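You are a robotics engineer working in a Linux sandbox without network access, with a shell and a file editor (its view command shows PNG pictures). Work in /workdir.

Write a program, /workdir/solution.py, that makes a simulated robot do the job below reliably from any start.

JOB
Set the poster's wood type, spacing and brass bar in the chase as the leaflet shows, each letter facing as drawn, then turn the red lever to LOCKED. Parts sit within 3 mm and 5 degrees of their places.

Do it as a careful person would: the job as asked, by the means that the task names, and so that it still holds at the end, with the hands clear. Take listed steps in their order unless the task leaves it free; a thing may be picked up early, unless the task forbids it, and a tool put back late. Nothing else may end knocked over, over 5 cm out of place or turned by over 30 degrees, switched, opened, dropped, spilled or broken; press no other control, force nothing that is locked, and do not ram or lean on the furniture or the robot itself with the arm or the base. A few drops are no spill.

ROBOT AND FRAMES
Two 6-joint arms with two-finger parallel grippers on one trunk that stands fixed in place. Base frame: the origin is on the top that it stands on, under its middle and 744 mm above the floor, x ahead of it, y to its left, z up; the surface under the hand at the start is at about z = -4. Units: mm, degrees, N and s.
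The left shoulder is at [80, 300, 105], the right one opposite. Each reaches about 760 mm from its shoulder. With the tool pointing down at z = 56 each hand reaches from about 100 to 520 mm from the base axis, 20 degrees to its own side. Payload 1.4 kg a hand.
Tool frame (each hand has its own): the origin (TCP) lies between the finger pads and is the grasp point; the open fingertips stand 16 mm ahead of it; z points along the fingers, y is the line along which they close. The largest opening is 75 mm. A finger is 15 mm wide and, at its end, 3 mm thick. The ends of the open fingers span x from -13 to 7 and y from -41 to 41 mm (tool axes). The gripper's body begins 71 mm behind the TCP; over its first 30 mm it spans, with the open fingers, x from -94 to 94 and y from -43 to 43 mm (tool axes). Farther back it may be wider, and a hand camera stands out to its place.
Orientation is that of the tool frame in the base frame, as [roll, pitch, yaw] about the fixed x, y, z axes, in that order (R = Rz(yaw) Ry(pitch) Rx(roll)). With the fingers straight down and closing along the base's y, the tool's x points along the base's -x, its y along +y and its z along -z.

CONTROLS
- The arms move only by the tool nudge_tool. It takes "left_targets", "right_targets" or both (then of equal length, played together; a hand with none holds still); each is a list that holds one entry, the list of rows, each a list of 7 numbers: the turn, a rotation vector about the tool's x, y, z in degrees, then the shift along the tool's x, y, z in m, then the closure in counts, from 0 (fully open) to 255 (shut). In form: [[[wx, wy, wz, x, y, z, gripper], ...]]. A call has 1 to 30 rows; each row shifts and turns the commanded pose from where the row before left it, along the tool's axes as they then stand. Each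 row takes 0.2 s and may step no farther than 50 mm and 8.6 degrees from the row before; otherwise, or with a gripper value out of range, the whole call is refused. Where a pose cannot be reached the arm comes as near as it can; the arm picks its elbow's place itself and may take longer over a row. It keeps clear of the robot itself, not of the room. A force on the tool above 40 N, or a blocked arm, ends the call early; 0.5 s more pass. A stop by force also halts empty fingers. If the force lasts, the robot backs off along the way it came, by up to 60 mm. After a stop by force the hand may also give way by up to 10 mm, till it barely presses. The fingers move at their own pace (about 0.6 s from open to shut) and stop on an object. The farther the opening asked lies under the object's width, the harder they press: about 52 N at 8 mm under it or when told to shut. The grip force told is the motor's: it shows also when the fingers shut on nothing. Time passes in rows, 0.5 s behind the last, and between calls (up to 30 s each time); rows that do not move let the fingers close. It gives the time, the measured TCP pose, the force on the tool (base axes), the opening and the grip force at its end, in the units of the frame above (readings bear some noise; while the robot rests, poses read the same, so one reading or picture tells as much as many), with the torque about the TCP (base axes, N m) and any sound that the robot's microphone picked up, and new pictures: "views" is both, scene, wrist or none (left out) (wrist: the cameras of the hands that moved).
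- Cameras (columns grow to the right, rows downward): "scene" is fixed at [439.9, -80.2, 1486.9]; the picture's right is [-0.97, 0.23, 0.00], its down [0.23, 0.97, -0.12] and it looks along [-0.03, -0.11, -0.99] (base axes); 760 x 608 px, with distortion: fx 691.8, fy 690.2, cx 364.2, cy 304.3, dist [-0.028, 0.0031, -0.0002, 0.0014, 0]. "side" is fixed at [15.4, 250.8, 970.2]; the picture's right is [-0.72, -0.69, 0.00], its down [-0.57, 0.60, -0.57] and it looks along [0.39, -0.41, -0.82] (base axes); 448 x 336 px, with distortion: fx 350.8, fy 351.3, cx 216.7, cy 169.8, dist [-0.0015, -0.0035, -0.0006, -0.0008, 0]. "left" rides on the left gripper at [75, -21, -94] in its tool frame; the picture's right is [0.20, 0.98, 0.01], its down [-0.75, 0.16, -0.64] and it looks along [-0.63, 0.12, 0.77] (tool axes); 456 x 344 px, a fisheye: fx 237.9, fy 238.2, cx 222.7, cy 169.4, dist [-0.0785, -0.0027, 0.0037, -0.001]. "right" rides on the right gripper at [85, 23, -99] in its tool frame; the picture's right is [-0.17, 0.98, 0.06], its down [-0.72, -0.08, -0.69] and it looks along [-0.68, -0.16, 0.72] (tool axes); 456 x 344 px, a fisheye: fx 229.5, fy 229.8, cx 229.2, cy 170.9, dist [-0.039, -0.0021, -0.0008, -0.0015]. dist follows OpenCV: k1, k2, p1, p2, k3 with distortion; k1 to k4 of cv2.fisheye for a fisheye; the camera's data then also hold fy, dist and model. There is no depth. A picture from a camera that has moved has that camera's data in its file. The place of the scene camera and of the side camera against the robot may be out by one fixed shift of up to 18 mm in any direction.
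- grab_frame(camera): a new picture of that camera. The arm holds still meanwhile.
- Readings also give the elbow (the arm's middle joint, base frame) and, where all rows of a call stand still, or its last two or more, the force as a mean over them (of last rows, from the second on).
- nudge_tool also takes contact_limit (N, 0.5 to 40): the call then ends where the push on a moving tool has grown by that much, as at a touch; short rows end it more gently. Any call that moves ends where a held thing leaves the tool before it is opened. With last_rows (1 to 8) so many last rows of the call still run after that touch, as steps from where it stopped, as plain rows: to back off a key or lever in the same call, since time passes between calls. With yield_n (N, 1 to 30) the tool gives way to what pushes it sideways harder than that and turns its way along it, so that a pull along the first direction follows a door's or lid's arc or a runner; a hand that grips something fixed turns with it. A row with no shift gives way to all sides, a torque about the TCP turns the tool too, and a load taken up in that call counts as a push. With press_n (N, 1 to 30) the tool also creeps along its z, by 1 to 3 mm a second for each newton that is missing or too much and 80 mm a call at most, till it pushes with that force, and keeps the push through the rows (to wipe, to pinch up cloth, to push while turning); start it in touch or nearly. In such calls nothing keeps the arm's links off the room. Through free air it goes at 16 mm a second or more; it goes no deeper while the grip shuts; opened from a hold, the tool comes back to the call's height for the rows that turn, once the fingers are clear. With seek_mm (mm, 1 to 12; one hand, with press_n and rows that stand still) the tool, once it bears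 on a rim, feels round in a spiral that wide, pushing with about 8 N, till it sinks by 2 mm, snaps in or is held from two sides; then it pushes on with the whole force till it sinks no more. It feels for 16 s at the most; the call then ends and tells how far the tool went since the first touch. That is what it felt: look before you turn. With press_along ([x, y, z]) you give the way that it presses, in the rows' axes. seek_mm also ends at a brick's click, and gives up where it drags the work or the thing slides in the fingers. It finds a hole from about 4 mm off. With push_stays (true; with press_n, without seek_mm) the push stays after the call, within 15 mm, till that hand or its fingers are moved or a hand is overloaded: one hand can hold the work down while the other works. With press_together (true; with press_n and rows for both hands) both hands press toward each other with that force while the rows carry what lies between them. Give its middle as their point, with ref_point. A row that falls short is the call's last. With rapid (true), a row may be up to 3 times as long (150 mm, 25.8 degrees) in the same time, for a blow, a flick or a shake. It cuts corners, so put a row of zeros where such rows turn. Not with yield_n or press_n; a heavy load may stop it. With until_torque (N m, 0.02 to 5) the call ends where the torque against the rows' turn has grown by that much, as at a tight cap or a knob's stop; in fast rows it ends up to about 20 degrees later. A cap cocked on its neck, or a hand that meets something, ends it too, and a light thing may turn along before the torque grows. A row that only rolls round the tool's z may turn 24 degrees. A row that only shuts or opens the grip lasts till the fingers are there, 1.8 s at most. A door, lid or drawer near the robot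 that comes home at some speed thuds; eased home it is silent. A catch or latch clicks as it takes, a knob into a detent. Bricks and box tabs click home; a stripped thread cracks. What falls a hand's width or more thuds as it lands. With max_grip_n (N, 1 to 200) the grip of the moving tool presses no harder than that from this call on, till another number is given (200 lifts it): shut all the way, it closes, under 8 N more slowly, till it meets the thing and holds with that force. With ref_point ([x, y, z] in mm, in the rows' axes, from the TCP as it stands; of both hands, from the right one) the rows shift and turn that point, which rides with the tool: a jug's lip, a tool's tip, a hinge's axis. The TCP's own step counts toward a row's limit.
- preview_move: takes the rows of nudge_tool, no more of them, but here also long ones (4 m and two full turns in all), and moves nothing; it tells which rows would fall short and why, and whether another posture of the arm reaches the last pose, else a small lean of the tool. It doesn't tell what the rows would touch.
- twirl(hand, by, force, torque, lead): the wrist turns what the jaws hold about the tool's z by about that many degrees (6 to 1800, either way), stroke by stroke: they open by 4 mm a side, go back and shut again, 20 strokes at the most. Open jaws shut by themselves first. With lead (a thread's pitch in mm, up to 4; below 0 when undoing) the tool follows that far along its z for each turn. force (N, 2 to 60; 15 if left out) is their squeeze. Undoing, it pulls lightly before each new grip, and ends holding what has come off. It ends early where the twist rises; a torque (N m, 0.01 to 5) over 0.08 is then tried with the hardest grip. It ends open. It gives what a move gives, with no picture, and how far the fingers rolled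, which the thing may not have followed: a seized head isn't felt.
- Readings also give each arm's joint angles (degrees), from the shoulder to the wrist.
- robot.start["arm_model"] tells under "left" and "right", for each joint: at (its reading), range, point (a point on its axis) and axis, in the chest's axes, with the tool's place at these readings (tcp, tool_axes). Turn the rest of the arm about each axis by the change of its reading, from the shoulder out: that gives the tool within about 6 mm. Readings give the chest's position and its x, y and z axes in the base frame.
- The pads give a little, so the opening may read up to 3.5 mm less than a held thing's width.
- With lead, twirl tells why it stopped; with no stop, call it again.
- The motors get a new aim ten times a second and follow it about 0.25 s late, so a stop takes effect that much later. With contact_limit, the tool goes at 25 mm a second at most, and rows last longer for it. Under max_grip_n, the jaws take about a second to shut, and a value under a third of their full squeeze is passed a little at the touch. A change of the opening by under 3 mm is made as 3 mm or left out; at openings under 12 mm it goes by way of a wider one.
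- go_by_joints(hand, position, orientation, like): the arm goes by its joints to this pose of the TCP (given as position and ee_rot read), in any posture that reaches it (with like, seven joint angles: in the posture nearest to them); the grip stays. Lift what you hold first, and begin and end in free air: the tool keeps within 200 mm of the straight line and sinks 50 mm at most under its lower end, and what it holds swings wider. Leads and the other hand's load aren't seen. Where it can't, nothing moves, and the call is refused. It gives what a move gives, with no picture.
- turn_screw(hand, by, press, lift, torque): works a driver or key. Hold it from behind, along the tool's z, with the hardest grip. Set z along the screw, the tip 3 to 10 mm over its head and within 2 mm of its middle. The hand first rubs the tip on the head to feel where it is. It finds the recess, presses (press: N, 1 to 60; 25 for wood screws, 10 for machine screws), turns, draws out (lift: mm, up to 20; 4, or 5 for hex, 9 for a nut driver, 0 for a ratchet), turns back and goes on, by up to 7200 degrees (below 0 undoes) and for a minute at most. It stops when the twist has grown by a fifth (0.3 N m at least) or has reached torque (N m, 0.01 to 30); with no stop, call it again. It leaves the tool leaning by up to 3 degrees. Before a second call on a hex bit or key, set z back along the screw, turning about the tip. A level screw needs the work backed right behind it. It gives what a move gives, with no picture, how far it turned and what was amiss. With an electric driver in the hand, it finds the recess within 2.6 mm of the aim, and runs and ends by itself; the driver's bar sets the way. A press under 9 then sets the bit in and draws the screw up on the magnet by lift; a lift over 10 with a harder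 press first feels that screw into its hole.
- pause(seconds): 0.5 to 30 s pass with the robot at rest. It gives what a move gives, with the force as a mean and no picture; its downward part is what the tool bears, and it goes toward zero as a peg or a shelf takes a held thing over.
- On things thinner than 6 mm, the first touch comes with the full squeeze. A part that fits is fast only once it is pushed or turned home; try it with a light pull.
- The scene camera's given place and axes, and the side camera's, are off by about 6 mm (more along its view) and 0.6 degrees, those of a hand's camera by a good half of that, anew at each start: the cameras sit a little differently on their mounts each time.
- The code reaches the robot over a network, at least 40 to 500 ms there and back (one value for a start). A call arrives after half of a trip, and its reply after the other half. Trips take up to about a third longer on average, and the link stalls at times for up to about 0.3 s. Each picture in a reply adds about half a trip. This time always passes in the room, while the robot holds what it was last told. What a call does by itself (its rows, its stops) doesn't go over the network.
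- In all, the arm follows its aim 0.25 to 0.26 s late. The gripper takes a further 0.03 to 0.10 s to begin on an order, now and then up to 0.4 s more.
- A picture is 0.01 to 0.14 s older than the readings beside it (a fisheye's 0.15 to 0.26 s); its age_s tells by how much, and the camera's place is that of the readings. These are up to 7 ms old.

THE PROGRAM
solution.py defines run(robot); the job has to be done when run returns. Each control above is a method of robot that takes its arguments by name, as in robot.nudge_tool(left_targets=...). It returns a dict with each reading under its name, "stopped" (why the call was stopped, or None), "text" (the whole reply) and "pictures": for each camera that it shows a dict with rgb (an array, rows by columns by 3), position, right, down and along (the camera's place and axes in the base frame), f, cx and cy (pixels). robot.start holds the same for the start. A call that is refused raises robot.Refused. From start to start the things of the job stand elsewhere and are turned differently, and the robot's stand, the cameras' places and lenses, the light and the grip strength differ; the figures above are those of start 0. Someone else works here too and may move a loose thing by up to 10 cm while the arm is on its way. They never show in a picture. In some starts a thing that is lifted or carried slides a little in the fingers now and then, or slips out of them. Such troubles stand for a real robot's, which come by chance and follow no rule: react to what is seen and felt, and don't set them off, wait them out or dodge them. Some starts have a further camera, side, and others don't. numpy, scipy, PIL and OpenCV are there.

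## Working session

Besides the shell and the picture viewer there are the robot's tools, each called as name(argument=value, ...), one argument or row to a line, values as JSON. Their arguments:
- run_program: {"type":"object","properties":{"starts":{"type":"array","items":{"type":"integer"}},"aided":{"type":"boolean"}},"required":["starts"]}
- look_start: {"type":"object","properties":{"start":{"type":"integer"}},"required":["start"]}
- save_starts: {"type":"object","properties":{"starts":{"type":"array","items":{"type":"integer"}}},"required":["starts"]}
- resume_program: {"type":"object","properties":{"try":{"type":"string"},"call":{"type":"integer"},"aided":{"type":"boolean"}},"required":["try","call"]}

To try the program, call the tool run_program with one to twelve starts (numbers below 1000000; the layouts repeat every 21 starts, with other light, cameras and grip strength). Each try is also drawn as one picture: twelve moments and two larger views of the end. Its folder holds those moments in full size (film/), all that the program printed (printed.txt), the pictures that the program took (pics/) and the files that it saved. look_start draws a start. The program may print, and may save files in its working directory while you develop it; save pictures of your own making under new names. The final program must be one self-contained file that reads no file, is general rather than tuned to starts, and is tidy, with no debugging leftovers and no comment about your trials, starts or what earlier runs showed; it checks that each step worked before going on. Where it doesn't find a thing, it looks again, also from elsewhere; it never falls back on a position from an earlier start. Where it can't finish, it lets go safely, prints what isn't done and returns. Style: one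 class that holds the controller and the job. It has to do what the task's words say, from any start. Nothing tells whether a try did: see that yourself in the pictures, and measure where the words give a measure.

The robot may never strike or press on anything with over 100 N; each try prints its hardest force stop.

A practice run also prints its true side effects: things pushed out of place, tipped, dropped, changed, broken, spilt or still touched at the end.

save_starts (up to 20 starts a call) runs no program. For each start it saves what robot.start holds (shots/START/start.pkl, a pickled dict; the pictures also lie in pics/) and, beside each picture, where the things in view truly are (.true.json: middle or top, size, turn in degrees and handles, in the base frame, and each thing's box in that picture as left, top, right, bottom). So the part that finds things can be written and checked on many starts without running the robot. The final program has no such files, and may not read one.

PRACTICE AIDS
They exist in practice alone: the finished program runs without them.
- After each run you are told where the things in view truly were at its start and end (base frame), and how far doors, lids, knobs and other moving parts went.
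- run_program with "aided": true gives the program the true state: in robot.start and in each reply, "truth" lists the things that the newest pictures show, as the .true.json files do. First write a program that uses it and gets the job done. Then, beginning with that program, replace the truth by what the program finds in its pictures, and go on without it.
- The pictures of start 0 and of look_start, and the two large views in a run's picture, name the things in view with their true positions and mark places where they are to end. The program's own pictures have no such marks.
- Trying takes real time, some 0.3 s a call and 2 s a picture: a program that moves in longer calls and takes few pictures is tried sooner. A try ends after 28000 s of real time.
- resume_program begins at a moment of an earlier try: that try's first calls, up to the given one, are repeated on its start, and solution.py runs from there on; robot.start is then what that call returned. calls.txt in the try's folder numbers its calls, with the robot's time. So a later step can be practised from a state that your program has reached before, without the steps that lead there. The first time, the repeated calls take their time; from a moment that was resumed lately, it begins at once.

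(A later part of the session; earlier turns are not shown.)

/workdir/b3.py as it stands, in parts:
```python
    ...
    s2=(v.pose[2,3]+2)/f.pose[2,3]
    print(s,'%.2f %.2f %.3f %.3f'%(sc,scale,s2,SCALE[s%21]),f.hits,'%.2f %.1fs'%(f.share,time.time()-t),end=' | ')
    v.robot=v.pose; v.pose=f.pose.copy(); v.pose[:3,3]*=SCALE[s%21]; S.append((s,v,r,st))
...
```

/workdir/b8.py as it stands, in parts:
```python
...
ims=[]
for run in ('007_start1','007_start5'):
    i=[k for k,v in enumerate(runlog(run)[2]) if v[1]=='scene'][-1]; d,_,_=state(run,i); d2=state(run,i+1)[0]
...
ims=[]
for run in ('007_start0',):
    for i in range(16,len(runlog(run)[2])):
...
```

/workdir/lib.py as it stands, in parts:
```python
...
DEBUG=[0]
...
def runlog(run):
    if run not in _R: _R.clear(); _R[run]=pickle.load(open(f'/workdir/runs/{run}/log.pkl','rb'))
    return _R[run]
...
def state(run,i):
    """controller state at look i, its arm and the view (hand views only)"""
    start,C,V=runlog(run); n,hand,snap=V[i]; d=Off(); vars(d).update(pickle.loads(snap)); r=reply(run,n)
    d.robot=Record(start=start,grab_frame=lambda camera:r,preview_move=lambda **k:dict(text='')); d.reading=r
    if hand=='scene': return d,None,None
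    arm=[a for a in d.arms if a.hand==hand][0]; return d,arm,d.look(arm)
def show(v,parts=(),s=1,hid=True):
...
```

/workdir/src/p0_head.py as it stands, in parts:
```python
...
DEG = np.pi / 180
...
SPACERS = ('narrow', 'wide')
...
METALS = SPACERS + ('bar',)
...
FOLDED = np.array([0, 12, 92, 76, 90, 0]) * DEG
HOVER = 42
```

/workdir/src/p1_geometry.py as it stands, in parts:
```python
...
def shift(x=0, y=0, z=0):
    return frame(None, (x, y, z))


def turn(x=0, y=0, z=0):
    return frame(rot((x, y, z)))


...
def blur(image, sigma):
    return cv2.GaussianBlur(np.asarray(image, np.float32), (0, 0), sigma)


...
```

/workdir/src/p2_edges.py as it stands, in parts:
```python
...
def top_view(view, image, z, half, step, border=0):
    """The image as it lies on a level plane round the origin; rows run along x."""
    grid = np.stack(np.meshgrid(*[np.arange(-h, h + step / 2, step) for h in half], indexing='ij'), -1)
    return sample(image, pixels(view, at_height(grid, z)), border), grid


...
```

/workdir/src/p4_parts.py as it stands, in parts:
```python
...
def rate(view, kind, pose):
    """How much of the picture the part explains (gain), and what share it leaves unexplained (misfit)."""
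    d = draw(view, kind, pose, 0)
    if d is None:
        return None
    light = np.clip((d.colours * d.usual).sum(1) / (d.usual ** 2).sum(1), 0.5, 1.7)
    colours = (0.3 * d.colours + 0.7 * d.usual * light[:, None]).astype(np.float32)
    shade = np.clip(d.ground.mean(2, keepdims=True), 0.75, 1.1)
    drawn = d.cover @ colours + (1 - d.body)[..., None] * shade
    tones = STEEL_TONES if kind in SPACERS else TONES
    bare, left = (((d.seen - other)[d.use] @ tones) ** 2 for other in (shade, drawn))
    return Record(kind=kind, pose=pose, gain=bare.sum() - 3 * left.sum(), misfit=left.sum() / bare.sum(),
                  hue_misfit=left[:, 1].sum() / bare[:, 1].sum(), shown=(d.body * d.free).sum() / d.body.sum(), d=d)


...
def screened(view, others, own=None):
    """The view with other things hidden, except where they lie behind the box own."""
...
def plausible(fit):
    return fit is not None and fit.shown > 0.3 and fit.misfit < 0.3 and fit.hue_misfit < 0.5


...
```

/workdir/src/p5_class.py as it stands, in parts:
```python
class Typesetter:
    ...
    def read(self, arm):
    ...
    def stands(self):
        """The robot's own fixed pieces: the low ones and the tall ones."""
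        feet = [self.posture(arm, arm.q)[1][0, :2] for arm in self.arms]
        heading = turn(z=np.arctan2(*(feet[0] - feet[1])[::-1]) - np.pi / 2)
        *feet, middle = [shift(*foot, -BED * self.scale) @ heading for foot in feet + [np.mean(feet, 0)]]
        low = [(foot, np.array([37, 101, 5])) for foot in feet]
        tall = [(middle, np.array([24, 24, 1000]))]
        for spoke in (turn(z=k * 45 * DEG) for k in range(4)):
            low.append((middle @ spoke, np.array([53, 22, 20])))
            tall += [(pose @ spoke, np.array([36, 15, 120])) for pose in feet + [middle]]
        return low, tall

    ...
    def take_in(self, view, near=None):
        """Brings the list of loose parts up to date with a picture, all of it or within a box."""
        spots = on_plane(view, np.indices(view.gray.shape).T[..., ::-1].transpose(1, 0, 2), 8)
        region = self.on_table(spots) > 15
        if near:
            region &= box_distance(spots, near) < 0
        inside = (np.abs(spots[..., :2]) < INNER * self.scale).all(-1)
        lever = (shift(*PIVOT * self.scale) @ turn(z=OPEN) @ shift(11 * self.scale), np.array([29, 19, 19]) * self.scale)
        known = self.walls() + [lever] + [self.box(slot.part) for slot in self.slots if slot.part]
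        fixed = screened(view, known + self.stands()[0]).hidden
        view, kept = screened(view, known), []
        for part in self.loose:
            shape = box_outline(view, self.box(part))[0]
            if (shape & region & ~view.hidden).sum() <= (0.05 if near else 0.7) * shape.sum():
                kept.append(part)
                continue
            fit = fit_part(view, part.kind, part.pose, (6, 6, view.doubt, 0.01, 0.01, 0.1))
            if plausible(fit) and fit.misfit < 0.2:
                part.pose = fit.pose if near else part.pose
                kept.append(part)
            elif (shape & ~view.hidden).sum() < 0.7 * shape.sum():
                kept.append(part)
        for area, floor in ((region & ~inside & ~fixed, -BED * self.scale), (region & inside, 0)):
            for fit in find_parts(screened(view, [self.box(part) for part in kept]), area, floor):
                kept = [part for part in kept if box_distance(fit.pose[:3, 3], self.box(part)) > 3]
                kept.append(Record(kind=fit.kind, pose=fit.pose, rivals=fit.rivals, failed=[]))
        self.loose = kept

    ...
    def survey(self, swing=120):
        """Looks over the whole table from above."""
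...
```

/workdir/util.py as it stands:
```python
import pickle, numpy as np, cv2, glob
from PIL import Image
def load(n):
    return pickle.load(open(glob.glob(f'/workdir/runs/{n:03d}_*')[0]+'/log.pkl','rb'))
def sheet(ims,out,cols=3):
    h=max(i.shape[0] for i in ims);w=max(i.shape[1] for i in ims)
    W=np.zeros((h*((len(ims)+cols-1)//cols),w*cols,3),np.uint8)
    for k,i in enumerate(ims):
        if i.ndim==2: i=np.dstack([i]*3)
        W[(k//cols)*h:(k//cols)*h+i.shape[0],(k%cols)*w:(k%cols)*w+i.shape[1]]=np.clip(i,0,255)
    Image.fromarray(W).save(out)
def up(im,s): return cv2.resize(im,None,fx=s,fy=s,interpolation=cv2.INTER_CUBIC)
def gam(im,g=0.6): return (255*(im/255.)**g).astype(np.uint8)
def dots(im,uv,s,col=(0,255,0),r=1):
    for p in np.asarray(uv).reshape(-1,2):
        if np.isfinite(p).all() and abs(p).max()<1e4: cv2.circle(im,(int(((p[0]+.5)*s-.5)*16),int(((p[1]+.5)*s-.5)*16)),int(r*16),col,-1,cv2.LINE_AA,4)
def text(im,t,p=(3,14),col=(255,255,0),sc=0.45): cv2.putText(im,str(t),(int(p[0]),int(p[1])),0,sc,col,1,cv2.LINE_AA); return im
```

```bash
cd /workdir && python3 - <<'E'
p='src/p4_parts.py'; s=open(p).read()
s=s.replace("(((d.seen - other)[d.use] @ tones) ** 2 for","((blur((d.seen - other) * d.free[..., None], 0.8)[d.use] @ tones) ** 2 for")
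s=s.replace("np.clip((d.colours * d.usual).sum(1) / (d.usual ** 2).sum(1), 0.5, 1.7)","np.clip((d.colours * d.usual).sum(1) / (d.usual ** 2).sum(1), 0.5, 1.7)")
s=s.replace("shown=(d.body * d.free).sum() / d.body.sum(), d=d)","shown=(d.body * d.free).sum() / d.body.sum(),\n                  light=light[np.abs(pose[2, :3]).argmax()], d=d)")
s=s.replace("    return fit is not None and fit.shown > 0.3 and fit.misfit < 0.3 and fit.hue_misfit < 0.5","    return (fit is not None and fit.shown > 0.3 and fit.misfit < 0.3 and fit.hue_misfit < 0.5\n            and (fit.light > 0.56 or fit.kind not in SPACERS))")
open(p,'w').write(s)
p='src/p5_class.py'; s=open(p).read()
s=s.replace("tall = [(middle, np.array([24, 24, 1000]))]","tall = [(middle @ turn(y=-MAST_LEAN) @ shift(z=450), np.array([24, 24, 450]))]")
s=s.replace("tall += [(pose @ spoke, np.array([36, 15, 120])) for pose in feet + [middle]]","tall += [(pose @ spoke @ shift(z=55), np.array([36, 15, 55])) for pose in feet + [middle]]")
s=s.replace("low.append((middle @ spoke, np.array([53, 22, 20])))","low.append((middle @ spoke @ shift(z=10), np.array([53, 22, 10])))")
s=s.replace("low = [(foot, np.array([37, 101, 5])) for foot in feet]","low = [(foot @ shift(z=3), np.array([37, 101, 3])) for foot in feet]")
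s=s.replace('''        fixed = screened(view, known + self.stands()[0]).hidden
        view, kept = screened(view, known), []''','''        view, kept = screened(view, known + self.stands()[0]), []''').replace("region & ~inside & ~fixed","region & ~inside")
open(p,'w').write(s)
p='src/p0_head.py'; s=open(p).read()
s=s.replace("HOVER = 42\n","HOVER = 42\nMAST_LEAN = 15 * DEG\n")
open(p,'w').write(s)
E
cat > b10.py <<'E'
from lib import *
ims=[]
for run in ('007_start5','007_start1','007_start2','007_start0'):
    del DEBUG[1:]
    i=[k for k,v in enumerate(runlog(run)[2]) if v[1]=='scene'][-1]; d,_,_=state(run,i); ti=d.take_in
    def t2(v):
        ti(v); im=show(screened(v,d.stands()[0]),d.loose); ims.append(top_view(v,im,5,(400,600),2.2)[0][::-1,::-1][50:]); d.v=v
    d.take_in=t2; d.survey(); seen=[]
    for seed,pk,f in DEBUG[1:]:
        if f and (f[0].kind in METALS or not plausible(f[0])) and not any(norm(np.subtract(seed,s))<25 for s in seen): seen.append(seed); print(run[-1],seed,'%.1f'%pk,f[0].kind,'%.2f %.2f'%(f[0].misfit,f[0].hue_misfit),f[0].d.colours[2],d.v.image[seed[1],seed[0]],plausible(f[0]))
sheet(ims,'v/a.png',2)
E
python3 b10.py
```

```text
5 (288, 231) 1.4 I 0.02 0.10 [1.11 0.96 0.69] [0.48 0.44 0.32] False
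1 (246, 445) 7.3 bar 0.01 0.01 [1.06 0.89 0.42] [1.08 0.91 0.39] True
1 (430, 188) 1.3 reglet 0.72 1.66 [0.36 0.36 0.43] [0.4  0.34 0.3 ] False
1 (229, 515) 2.4 wide 0.03 0.02 [0.92 0.93 1.01] [0.92 0.95 1.03] True
1 (369, 265) 2.3 narrow 0.03 0.02 [0.91 0.93 1.  ] [0.93 0.95 1.04] True
1 (400, 181) 2.2 wide 0.20 0.28 [0.36 0.37 0.45] [0.41 0.42 0.5 ] False
1 (270, 557) 2.1 narrow 0.04 0.03 [0.88 0.9  0.96] [0.89 0.91 0.97] True
1 (288, 370) 1.5 wide 0.13 0.17 [0.5  0.51 0.55] [0.51 0.52 0.58] False
1 (362, 303) 1.4 wide 0.07 0.13 [0.51 0.52 0.57] [0.52 0.52 0.58] True
1 (378, 198) 1.3 wide 0.23 0.35 [0.32 0.32 0.38] [0.28 0.28 0.35] False
1 (345, 283) 1.2 narrow 0.03 0.06 [0.49 0.5  0.55] [0.49 0.5  0.55] False
1 (342, 323) 1.1 wide 0.13 0.23 [0.46 0.46 0.5 ] [0.51 0.54 0.59] False
1 (312, 350) 1.1 wide 0.15 0.29 [0.45 0.45 0.49] [0.48 0.48 0.54] False
2 (342, 160) 6.0 bar 0.01 0.01 [0.87 0.69 0.31] [0.92 0.71 0.29] True
2 (444, 159) 3.7 reglet 0.31 40.76 [0.38 0.38 0.4 ] [0.79 0.48 0.42] False
2 (296, 411) 1.5 I 0.37 0.45 [1.09 0.84 0.55] [0.87 0.77 0.67] False
2 (368, 253) 3.5 wide 0.05 0.05 [0.97 1.01 1.1 ] [0.96 1.01 1.11] True
2 (333, 263) 3.0 narrow 0.09 0.08 [0.93 0.97 1.05] [0.93 0.98 1.08] True
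2 (427, 211) 2.5 narrow 0.11 0.09 [0.86 0.9  0.96] [0.89 0.92 1.  ] True
2 (530, 244) 1.3 wide 0.17 0.25 [0.39 0.4  0.44] [0.67 0.7  0.75] False
0 (373, 375) 7.2 bar 0.07 0.06 [1.24 1.07 0.61] [1.27 1.06 0.56] True
0 (354, 459) 2.4 narrow 0.11 0.09 [0.89 0.93 0.99] [0.9  0.94 1.  ] True
0 (499, 369) 1.9 wide 0.09 0.10 [0.74 0.77 0.81] [0.74 0.76 0.83] True
0 (431, 135) 1.5 narrow 0.05 0.06 [0.68 0.7  0.74] [0.67 0.69 0.73] True
0 (544, 462) 1.2 wide 0.05 0.11 [0.39 0.4  0.44] [0.36 0.39 0.43] False
0 (551, 349) 1.1 wide 0.24 0.33 [0.28 0.3  0.33] [0.47 0.47 0.5 ] False
```

View /workdir/v/a.png

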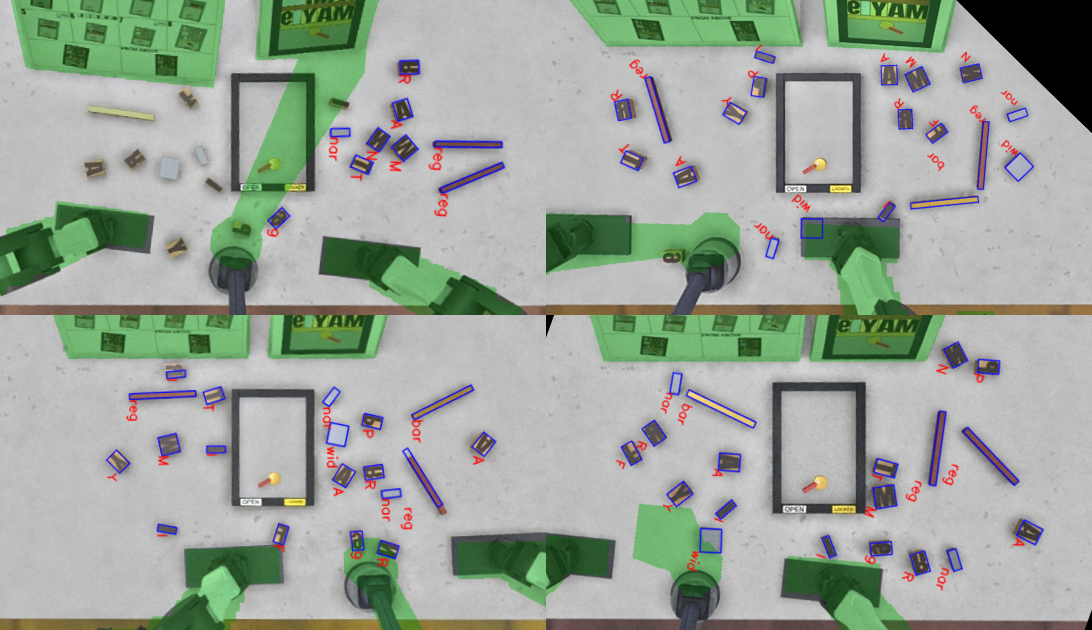

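```bash
cd /workdir && wc -l src/*.py dev.py lib.py && cat src/p0_head.py src/p1_geometry.py
```

```text
   89 src/p0_head.py
  195 src/p1_geometry.py
  110 src/p2_edges.py
   28 src/p3_cards.py
  221 src/p4_parts.py
  404 src/p5_class.py
    3 src/p9_tail.py
   45 dev.py
   31 lib.py
 1126 total
"""Sets the poster's type, spacing and brass bar in the chase and locks it."""
import functools
import itertools
from types import SimpleNamespace as Record

import cv2
import numpy as np
from numpy.linalg import norm
from scipy.ndimage import gaussian_filter1d, maximum_filter1d
from scipy.optimize import least_squares
from scipy.spatial.transform import Rotation

DEG = np.pi / 180
JOINTS = [0, 1, 3, 4, 5, 6]
WRIST = (-44, 0, -170)
INNER, WALL, WALL_TOP, WALL_FOOT = np.array([109.05, 72.2]), 16.9, 12.85, -1.3
NORMALS = np.array([[1, 0, 0], [0, 1, 0], [-1, 0, 0], [0, -1, 0.0]])
CORNERS = np.array([[1, -1], [1, 1], [-1, 1], [-1, -1.0]])
EDGE_BIAS = 0.17


# The two cards lean back on stands: width, height and dark patches (middle, height, width, tallness).
CARD_LEAN = 30 * DEG
CARDS = [(430, 310, [(a, b, 44, 58) for a in (-155, -52, 52, 155) for b in (133, 222)]
          + [(-104, 50, 54, 72), (104, 50, 54, 72), (0, 291, 396, 12)]),
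         (254, 317, [(0, 143, 208, 279)])]


# Parts: x along the width, y to the top of the letter, z up.
WIDTH = {'P': 25.5, 'R': 28.3, 'I': 14.1, 'N': 31.1, 'T': 27, 'F': 22.7, 'A': 32.6, 'M': 39.7, 'Y': 29.7, '9': 24.1}
SIZE = {**{letter: (width, 40, 22) for letter, width in WIDTH.items()},
        'narrow': (16.6, 40, 14.1), 'wide': (44.9, 40, 14.1), 'reglet': (142.8, 12, 14.1), 'bar': (142.8, 12, 14.1)}
HALF = {kind: np.array(size) / 2 for kind, size in SIZE.items()}
STRIPS = ('reglet', 'bar')
SPACERS = ('narrow', 'wide')
EITHER_WAY = ('I', 'N') + SPACERS + STRIPS
RELIEF = 2.5
CAP = 19.2
GLYPH = {
    'I': [[(-6.1, -CAP), (-6.1, CAP), (6.1, CAP), (6.1, -CAP)]],
    'T': [[(-12.4, CAP), (12.4, CAP), (12.4, 11.6), (5.6, 11.6), (5.6, -CAP), (-5.6, -CAP), (-5.6, 11.6),
           (-12.4, 11.6)]],
    'F': [[(10.4, -CAP), (-0.6, -CAP), (-0.6, -2.3), (-9.3, -2.3), (-9.3, 5.3), (-0.6, 5.3), (-0.6, 11.6),
           (-10.4, 11.6), (-10.4, CAP), (10.4, CAP)]],
    'R': [[(13.4, CAP), (13.4, -CAP), (2.3, -CAP), (2.3, -2.8), (-2.3, -3.2), (-2.3, -CAP), (-13.2, -CAP), (-13, -4),
           (-9, 0.5), (-13, 5), (-13, 13), (-10, 17.5), (-4, CAP)],
          [(-2.3, 4.5), (2.3, 4.5), (2.3, 11.7), (-2.3, 11.7)]],
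    'P': [[(12, CAP), (12, -CAP), (1, -CAP), (1, -3.5), (-6, -3), (-11.5, 2), (-12, 12), (-9, 17.5), (-3, CAP)],
          [(-2.5, 4), (1, 4), (1, 11.7), (-2.5, 11.7)]],
    'N': [[(-14.7, -CAP), (-14.7, CAP), (-4.7, CAP), (-4.7, 1), (4.5, CAP), (14.7, CAP), (14.7, -CAP), (4.7, -CAP),
           (4.7, -1), (-4.5, -CAP)]],
    'A': [[(-15.4, -CAP), (-9.3, CAP), (9.3, CAP), (15.4, -CAP), (4.2, -CAP), (3.2, -13), (-3.2, -13), (-4.2, -CAP)],
          [(-2.5, -5.7), (2.5, -5.7), (0, 12)]],
    'M': [[(-19, -CAP), (-19, CAP), (-4, CAP), (0, -1), (4, CAP), (19, CAP), (19, -CAP), (10, -CAP), (10, 6),
           (4, -CAP), (-4, -CAP), (-10, 6), (-10, -CAP)]],
    'Y': [[(-14, CAP), (-3, CAP), (0, 8), (3, CAP), (14, CAP), (5.3, -6), (5.3, -CAP), (-5.3, -CAP), (-5.3, -6)]],
    '9': [[(-11, 11), (-8, 17), (0, CAP), (8, 17), (11, 11), (11, 0), (8, -4.5), (-1.5, -4), (-1.5, -11), (1.5, -11),
           (2, -7.5), (11, -7.5), (10.5, -14), (6, -18.3), (-3, -CAP), (-8.5, -17), (-11, -11)],
          [(-1.7, 2.5), (1.7, 2.5), (1.7, 11.5), (-1.7, 11.5)]],
}

# Colours are relative to the bare table; TONES turns them into lightness, warmth and tint.
INK = (0.4, 0.38, 0.36)
COLOUR = {**dict.fromkeys(GLYPH, (1.02, 0.85, 0.6)), **dict.fromkeys(SPACERS, (0.9, 0.93, 0.99)),
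          'reglet': (0.76, 0.48, 0.37), 'bar': (1.0, 0.79, 0.37)}
METALS = SPACERS + ('bar',)
TONES = np.array([[1 / 3, 1 / 3, 1 / 3], [1.5, 0, -1.5], [1, -2, 1]], np.float32).T
STEEL_TONES = TONES * np.array([0.7, 2.5, 0.7], np.float32)

# The forme from the far wall to the lever; each line from the robot's right to its left.
FORME = [('P', 'R', 'I', 'N', 'T', 'narrow'), ('reglet',), ('F', 'A', 'I', 'R', 'wide'), ('reglet',),
         ('M', 'A', 'Y', 'narrow', '9'), ('bar',)]
SHORT = 13
BED = 2.6
PIVOT, LEVER_REACH, LEVER_TOP, LEVER_WIDTH = np.array([-65.2, 0]), (7, 35.5), 18.3, 6.8
OPEN, LOCKED = 120 * DEG, 240 * DEG

# The hand, in the tool's frame (mm). A finger: z, x of its back edge, its thickness.
FINGER = np.array([(15.5, -3, 2.5), (0, -16, 4.6), (-13, -28, 6.8), (-43, -56, 19.5), (-71, -70, 24)])
FINGER_FRONT = 7.3
PAD = np.array([0, 0, 10])
WIDEST = 75
SLACK = np.array([0.3, 0.5, 0.5, 0.3, 0.3, 0.3]) * DEG
PLAY = 0.17 * DEG
FOLDED = np.array([0, 12, 92, 76, 90, 0]) * DEG
HOVER = 42
MAST_LEAN = 15 * DEG


# ---------------------------------------------------------------- geometry


def rot(vector):
    return cv2.Rodrigues(np.asarray(vector, float).reshape(3, 1))[0]


def rotvec(R):
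    return Rotation.from_matrix(R).as_rotvec()


def frame(R=None, p=(0, 0, 0)):
    T = np.eye(4)
    if R is not None:
        T[:3, :3] = R
    T[:3, 3] = p
    return T


def shift(x=0, y=0, z=0):
    return frame(None, (x, y, z))


def turn(x=0, y=0, z=0):
    return frame(rot((x, y, z)))


def twist(x):
    return frame(rot(x[3:6]), x[:3])


def inv(T):
    return frame(T[:3, :3].T, -T[:3, :3].T @ T[:3, 3])


def rescaled(T, factor):
    return frame(T[:3, :3], T[:3, 3] * factor)


def apply(T, points):
    return np.asarray(points, float) @ T[:3, :3].T + T[:3, 3]


def between(A, B):
    """The shift and the turn that lead from A to B, in A's axes."""
    D = inv(A) @ B
    return np.r_[D[:3, 3], rotvec(D[:3, :3])]


def wrap(angle, period=2 * np.pi):
    return (angle + period / 2) % period - period / 2


def yaw_of(T):
    return np.arctan2(-T[0, 1], T[1, 1])


def axes_frame(axes, position):
    U, _, V = np.linalg.svd(np.array(axes, float).T)
    return frame(U @ V, position)


def at_height(xy, z):
    xy = np.asarray(xy, float)
    return np.concatenate([xy, np.full(xy.shape[:-1] + (1,), z)], -1)


def dense(ring, n):
    """A closed ring of points with each side cut into n."""
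    t = np.arange(n)[:, None] / n
    return (ring[:, None] * (1 - t) + np.roll(ring, -1, 0)[:, None] * t).reshape(-1, 3)


def box_distance(points, box):
    """Distance of points from a box (pose of its middle, half sizes); negative inside."""
    pose, half = box
    d = np.abs((points - pose[:3, 3]) @ pose[:3, :3]) - half
    return norm(np.maximum(d, 0), axis=-1) + np.minimum(d.max(-1), 0)


# -------------------------------------------------------------- kinematics


def make_chain(start, hand):
    model = start['arm_model'][hand]
    chest = axes_frame(start['chest axes'], start['chest position'])
    axis = np.array(model['axis'], float)[JOINTS] @ chest[:3, :3].T
    return Record(at=np.radians(model['at'])[JOINTS], range=np.radians(model['range'])[JOINTS],
                  point=apply(chest, np.array(model['point'], float)[JOINTS]),
                  axis=axis / norm(axis, axis=1)[:, None],
                  tool=chest @ axes_frame(model['tool_axes'], model['tcp']))


def links(chain, q):
    """The tool's pose, and a point and the axis of each joint."""
    R, p = np.eye(3), np.zeros(3)
    points, axes = np.zeros((6, 3)), np.zeros((6, 3))
    for j in range(6):
        points[j], axes[j] = R @ chain.point[j] + p, R @ chain.axis[j]
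        R = R @ rot(chain.axis[j] * (q[j] - chain.at[j]))
        p = points[j] - R @ chain.point[j]
    return frame(R, p) @ chain.tool, points, axes


def forward(chain, q):
    return links(chain, q)[0]


def inverse(chain, goal, seed=None):
    """Joint angles for a tool pose, near the seed or else with the elbow up; None if there are none."""
    if seed is None:
        wrist = apply(goal, WRIST) - chain.point[0]
        bearing, sense = np.arctan2(wrist[1], wrist[0]), np.sign(chain.axis[0][2])
        seed = [sense * bearing, 0.35, 1.5, 1.2, np.pi / 2, sense * wrap(bearing - yaw_of(goal))]
    q, weight = np.array(seed, float), np.array([1, 1, 1, 200, 200, 200.0])
    for _ in range(20):
        T, points, axes = links(chain, q)
        error = weight * np.r_[goal[:3, 3] - T[:3, 3], rotvec(goal[:3, :3] @ T[:3, :3].T)]
        if np.abs(error).max() < 1e-2:
            q[5] = wrap(q[5])
            return q
        J = np.vstack([np.cross(axes, T[:3, 3] - points).T, axes.T]) * weight[:, None]
        step = np.linalg.solve(J.T @ J + np.eye(6), J.T @ error)
        q += step * min(1, 0.5 / np.abs(step).max())
    return None


# ----------------------------------------------------------------- cameras


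def project(lens, P):
    """Pixels of points given in the camera's frame."""
    k = lens['dist']
    if lens['model'] == 'fisheye':
        r = np.hypot(P[..., 0], P[..., 1]) + 1e-12
        t = np.minimum(np.arctan2(r, P[..., 2]), 1.5)
        gain = t * np.polyval([*k[3::-1], 1], t * t) / r
        x, y = P[..., 0] * gain, P[..., 1] * gain
    else:
        z = np.maximum(P[..., 2], np.hypot(P[..., 0], P[..., 1]) / 1.5 + 1e-6)
        x, y = distort(k, P[..., 0] / z, P[..., 1] / z)
    return np.stack([lens['f'] * x + lens['cx'], lens['fy'] * y + lens['cy']], -1)


def distort(k, a, b):
    r2 = a * a + b * b
    gain = 1 + r2 * (k[0] + r2 * (k[1] + r2 * k[4]))
    return (a * gain + 2 * k[2] * a * b + k[3] * (r2 + 2 * a * a),
            b * gain + k[2] * (r2 + 2 * b * b) + 2 * k[3] * a * b)


def rays(lens, uv):
    """Directions of pixels, in the camera's frame."""
    uv, k = np.asarray(uv, float), lens['dist']
    x, y = (uv[..., 0] - lens['cx']) / lens['f'], (uv[..., 1] - lens['cy']) / lens['fy']
    if lens['model'] == 'fisheye':
        t = d = np.hypot(x, y) + 1e-12
        for _ in range(10):
            t = np.minimum(d / np.polyval([*k[3::-1], 1], t * t), 1.5)
        return np.stack([x * np.sin(t) / d, y * np.sin(t) / d, np.cos(t)], -1)
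    a, b = x, y
    for _ in range(8):
        u, v = distort(k, a, b)
        a, b = a + x - u, b + y - v
    d = np.stack([a, b, np.ones_like(a)], -1)
    return d / norm(d, axis=-1, keepdims=True)


def pixels(view, points):
    return project(view.lens, apply(inv(view.pose), points))


def on_plane(view, uv, z):
    """Where pixels meet the level plane at z; far away for those that look up."""
    d = rays(view.lens, uv) @ view.pose[:3, :3].T
    return view.pose[:3, 3] + d * ((z - view.pose[2, 3]) / np.minimum(d[..., 2], -1e-3))[..., None]


def sample(image, uv, border=0):
    uv = np.asarray(uv, np.float32)
    return cv2.remap(image, uv[..., 0], uv[..., 1], cv2.INTER_LINEAR, borderValue=(border,) * 3)


def blur(image, sigma):
    return cv2.GaussianBlur(np.asarray(image, np.float32), (0, 0), sigma)


def disc(radius):
    return cv2.getStructuringElement(cv2.MORPH_ELLIPSE, (2 * int(radius) + 1,) * 2)


def grow(mask, radius):
    return cv2.dilate(mask.astype(np.uint8), disc(radius)) > 0
```

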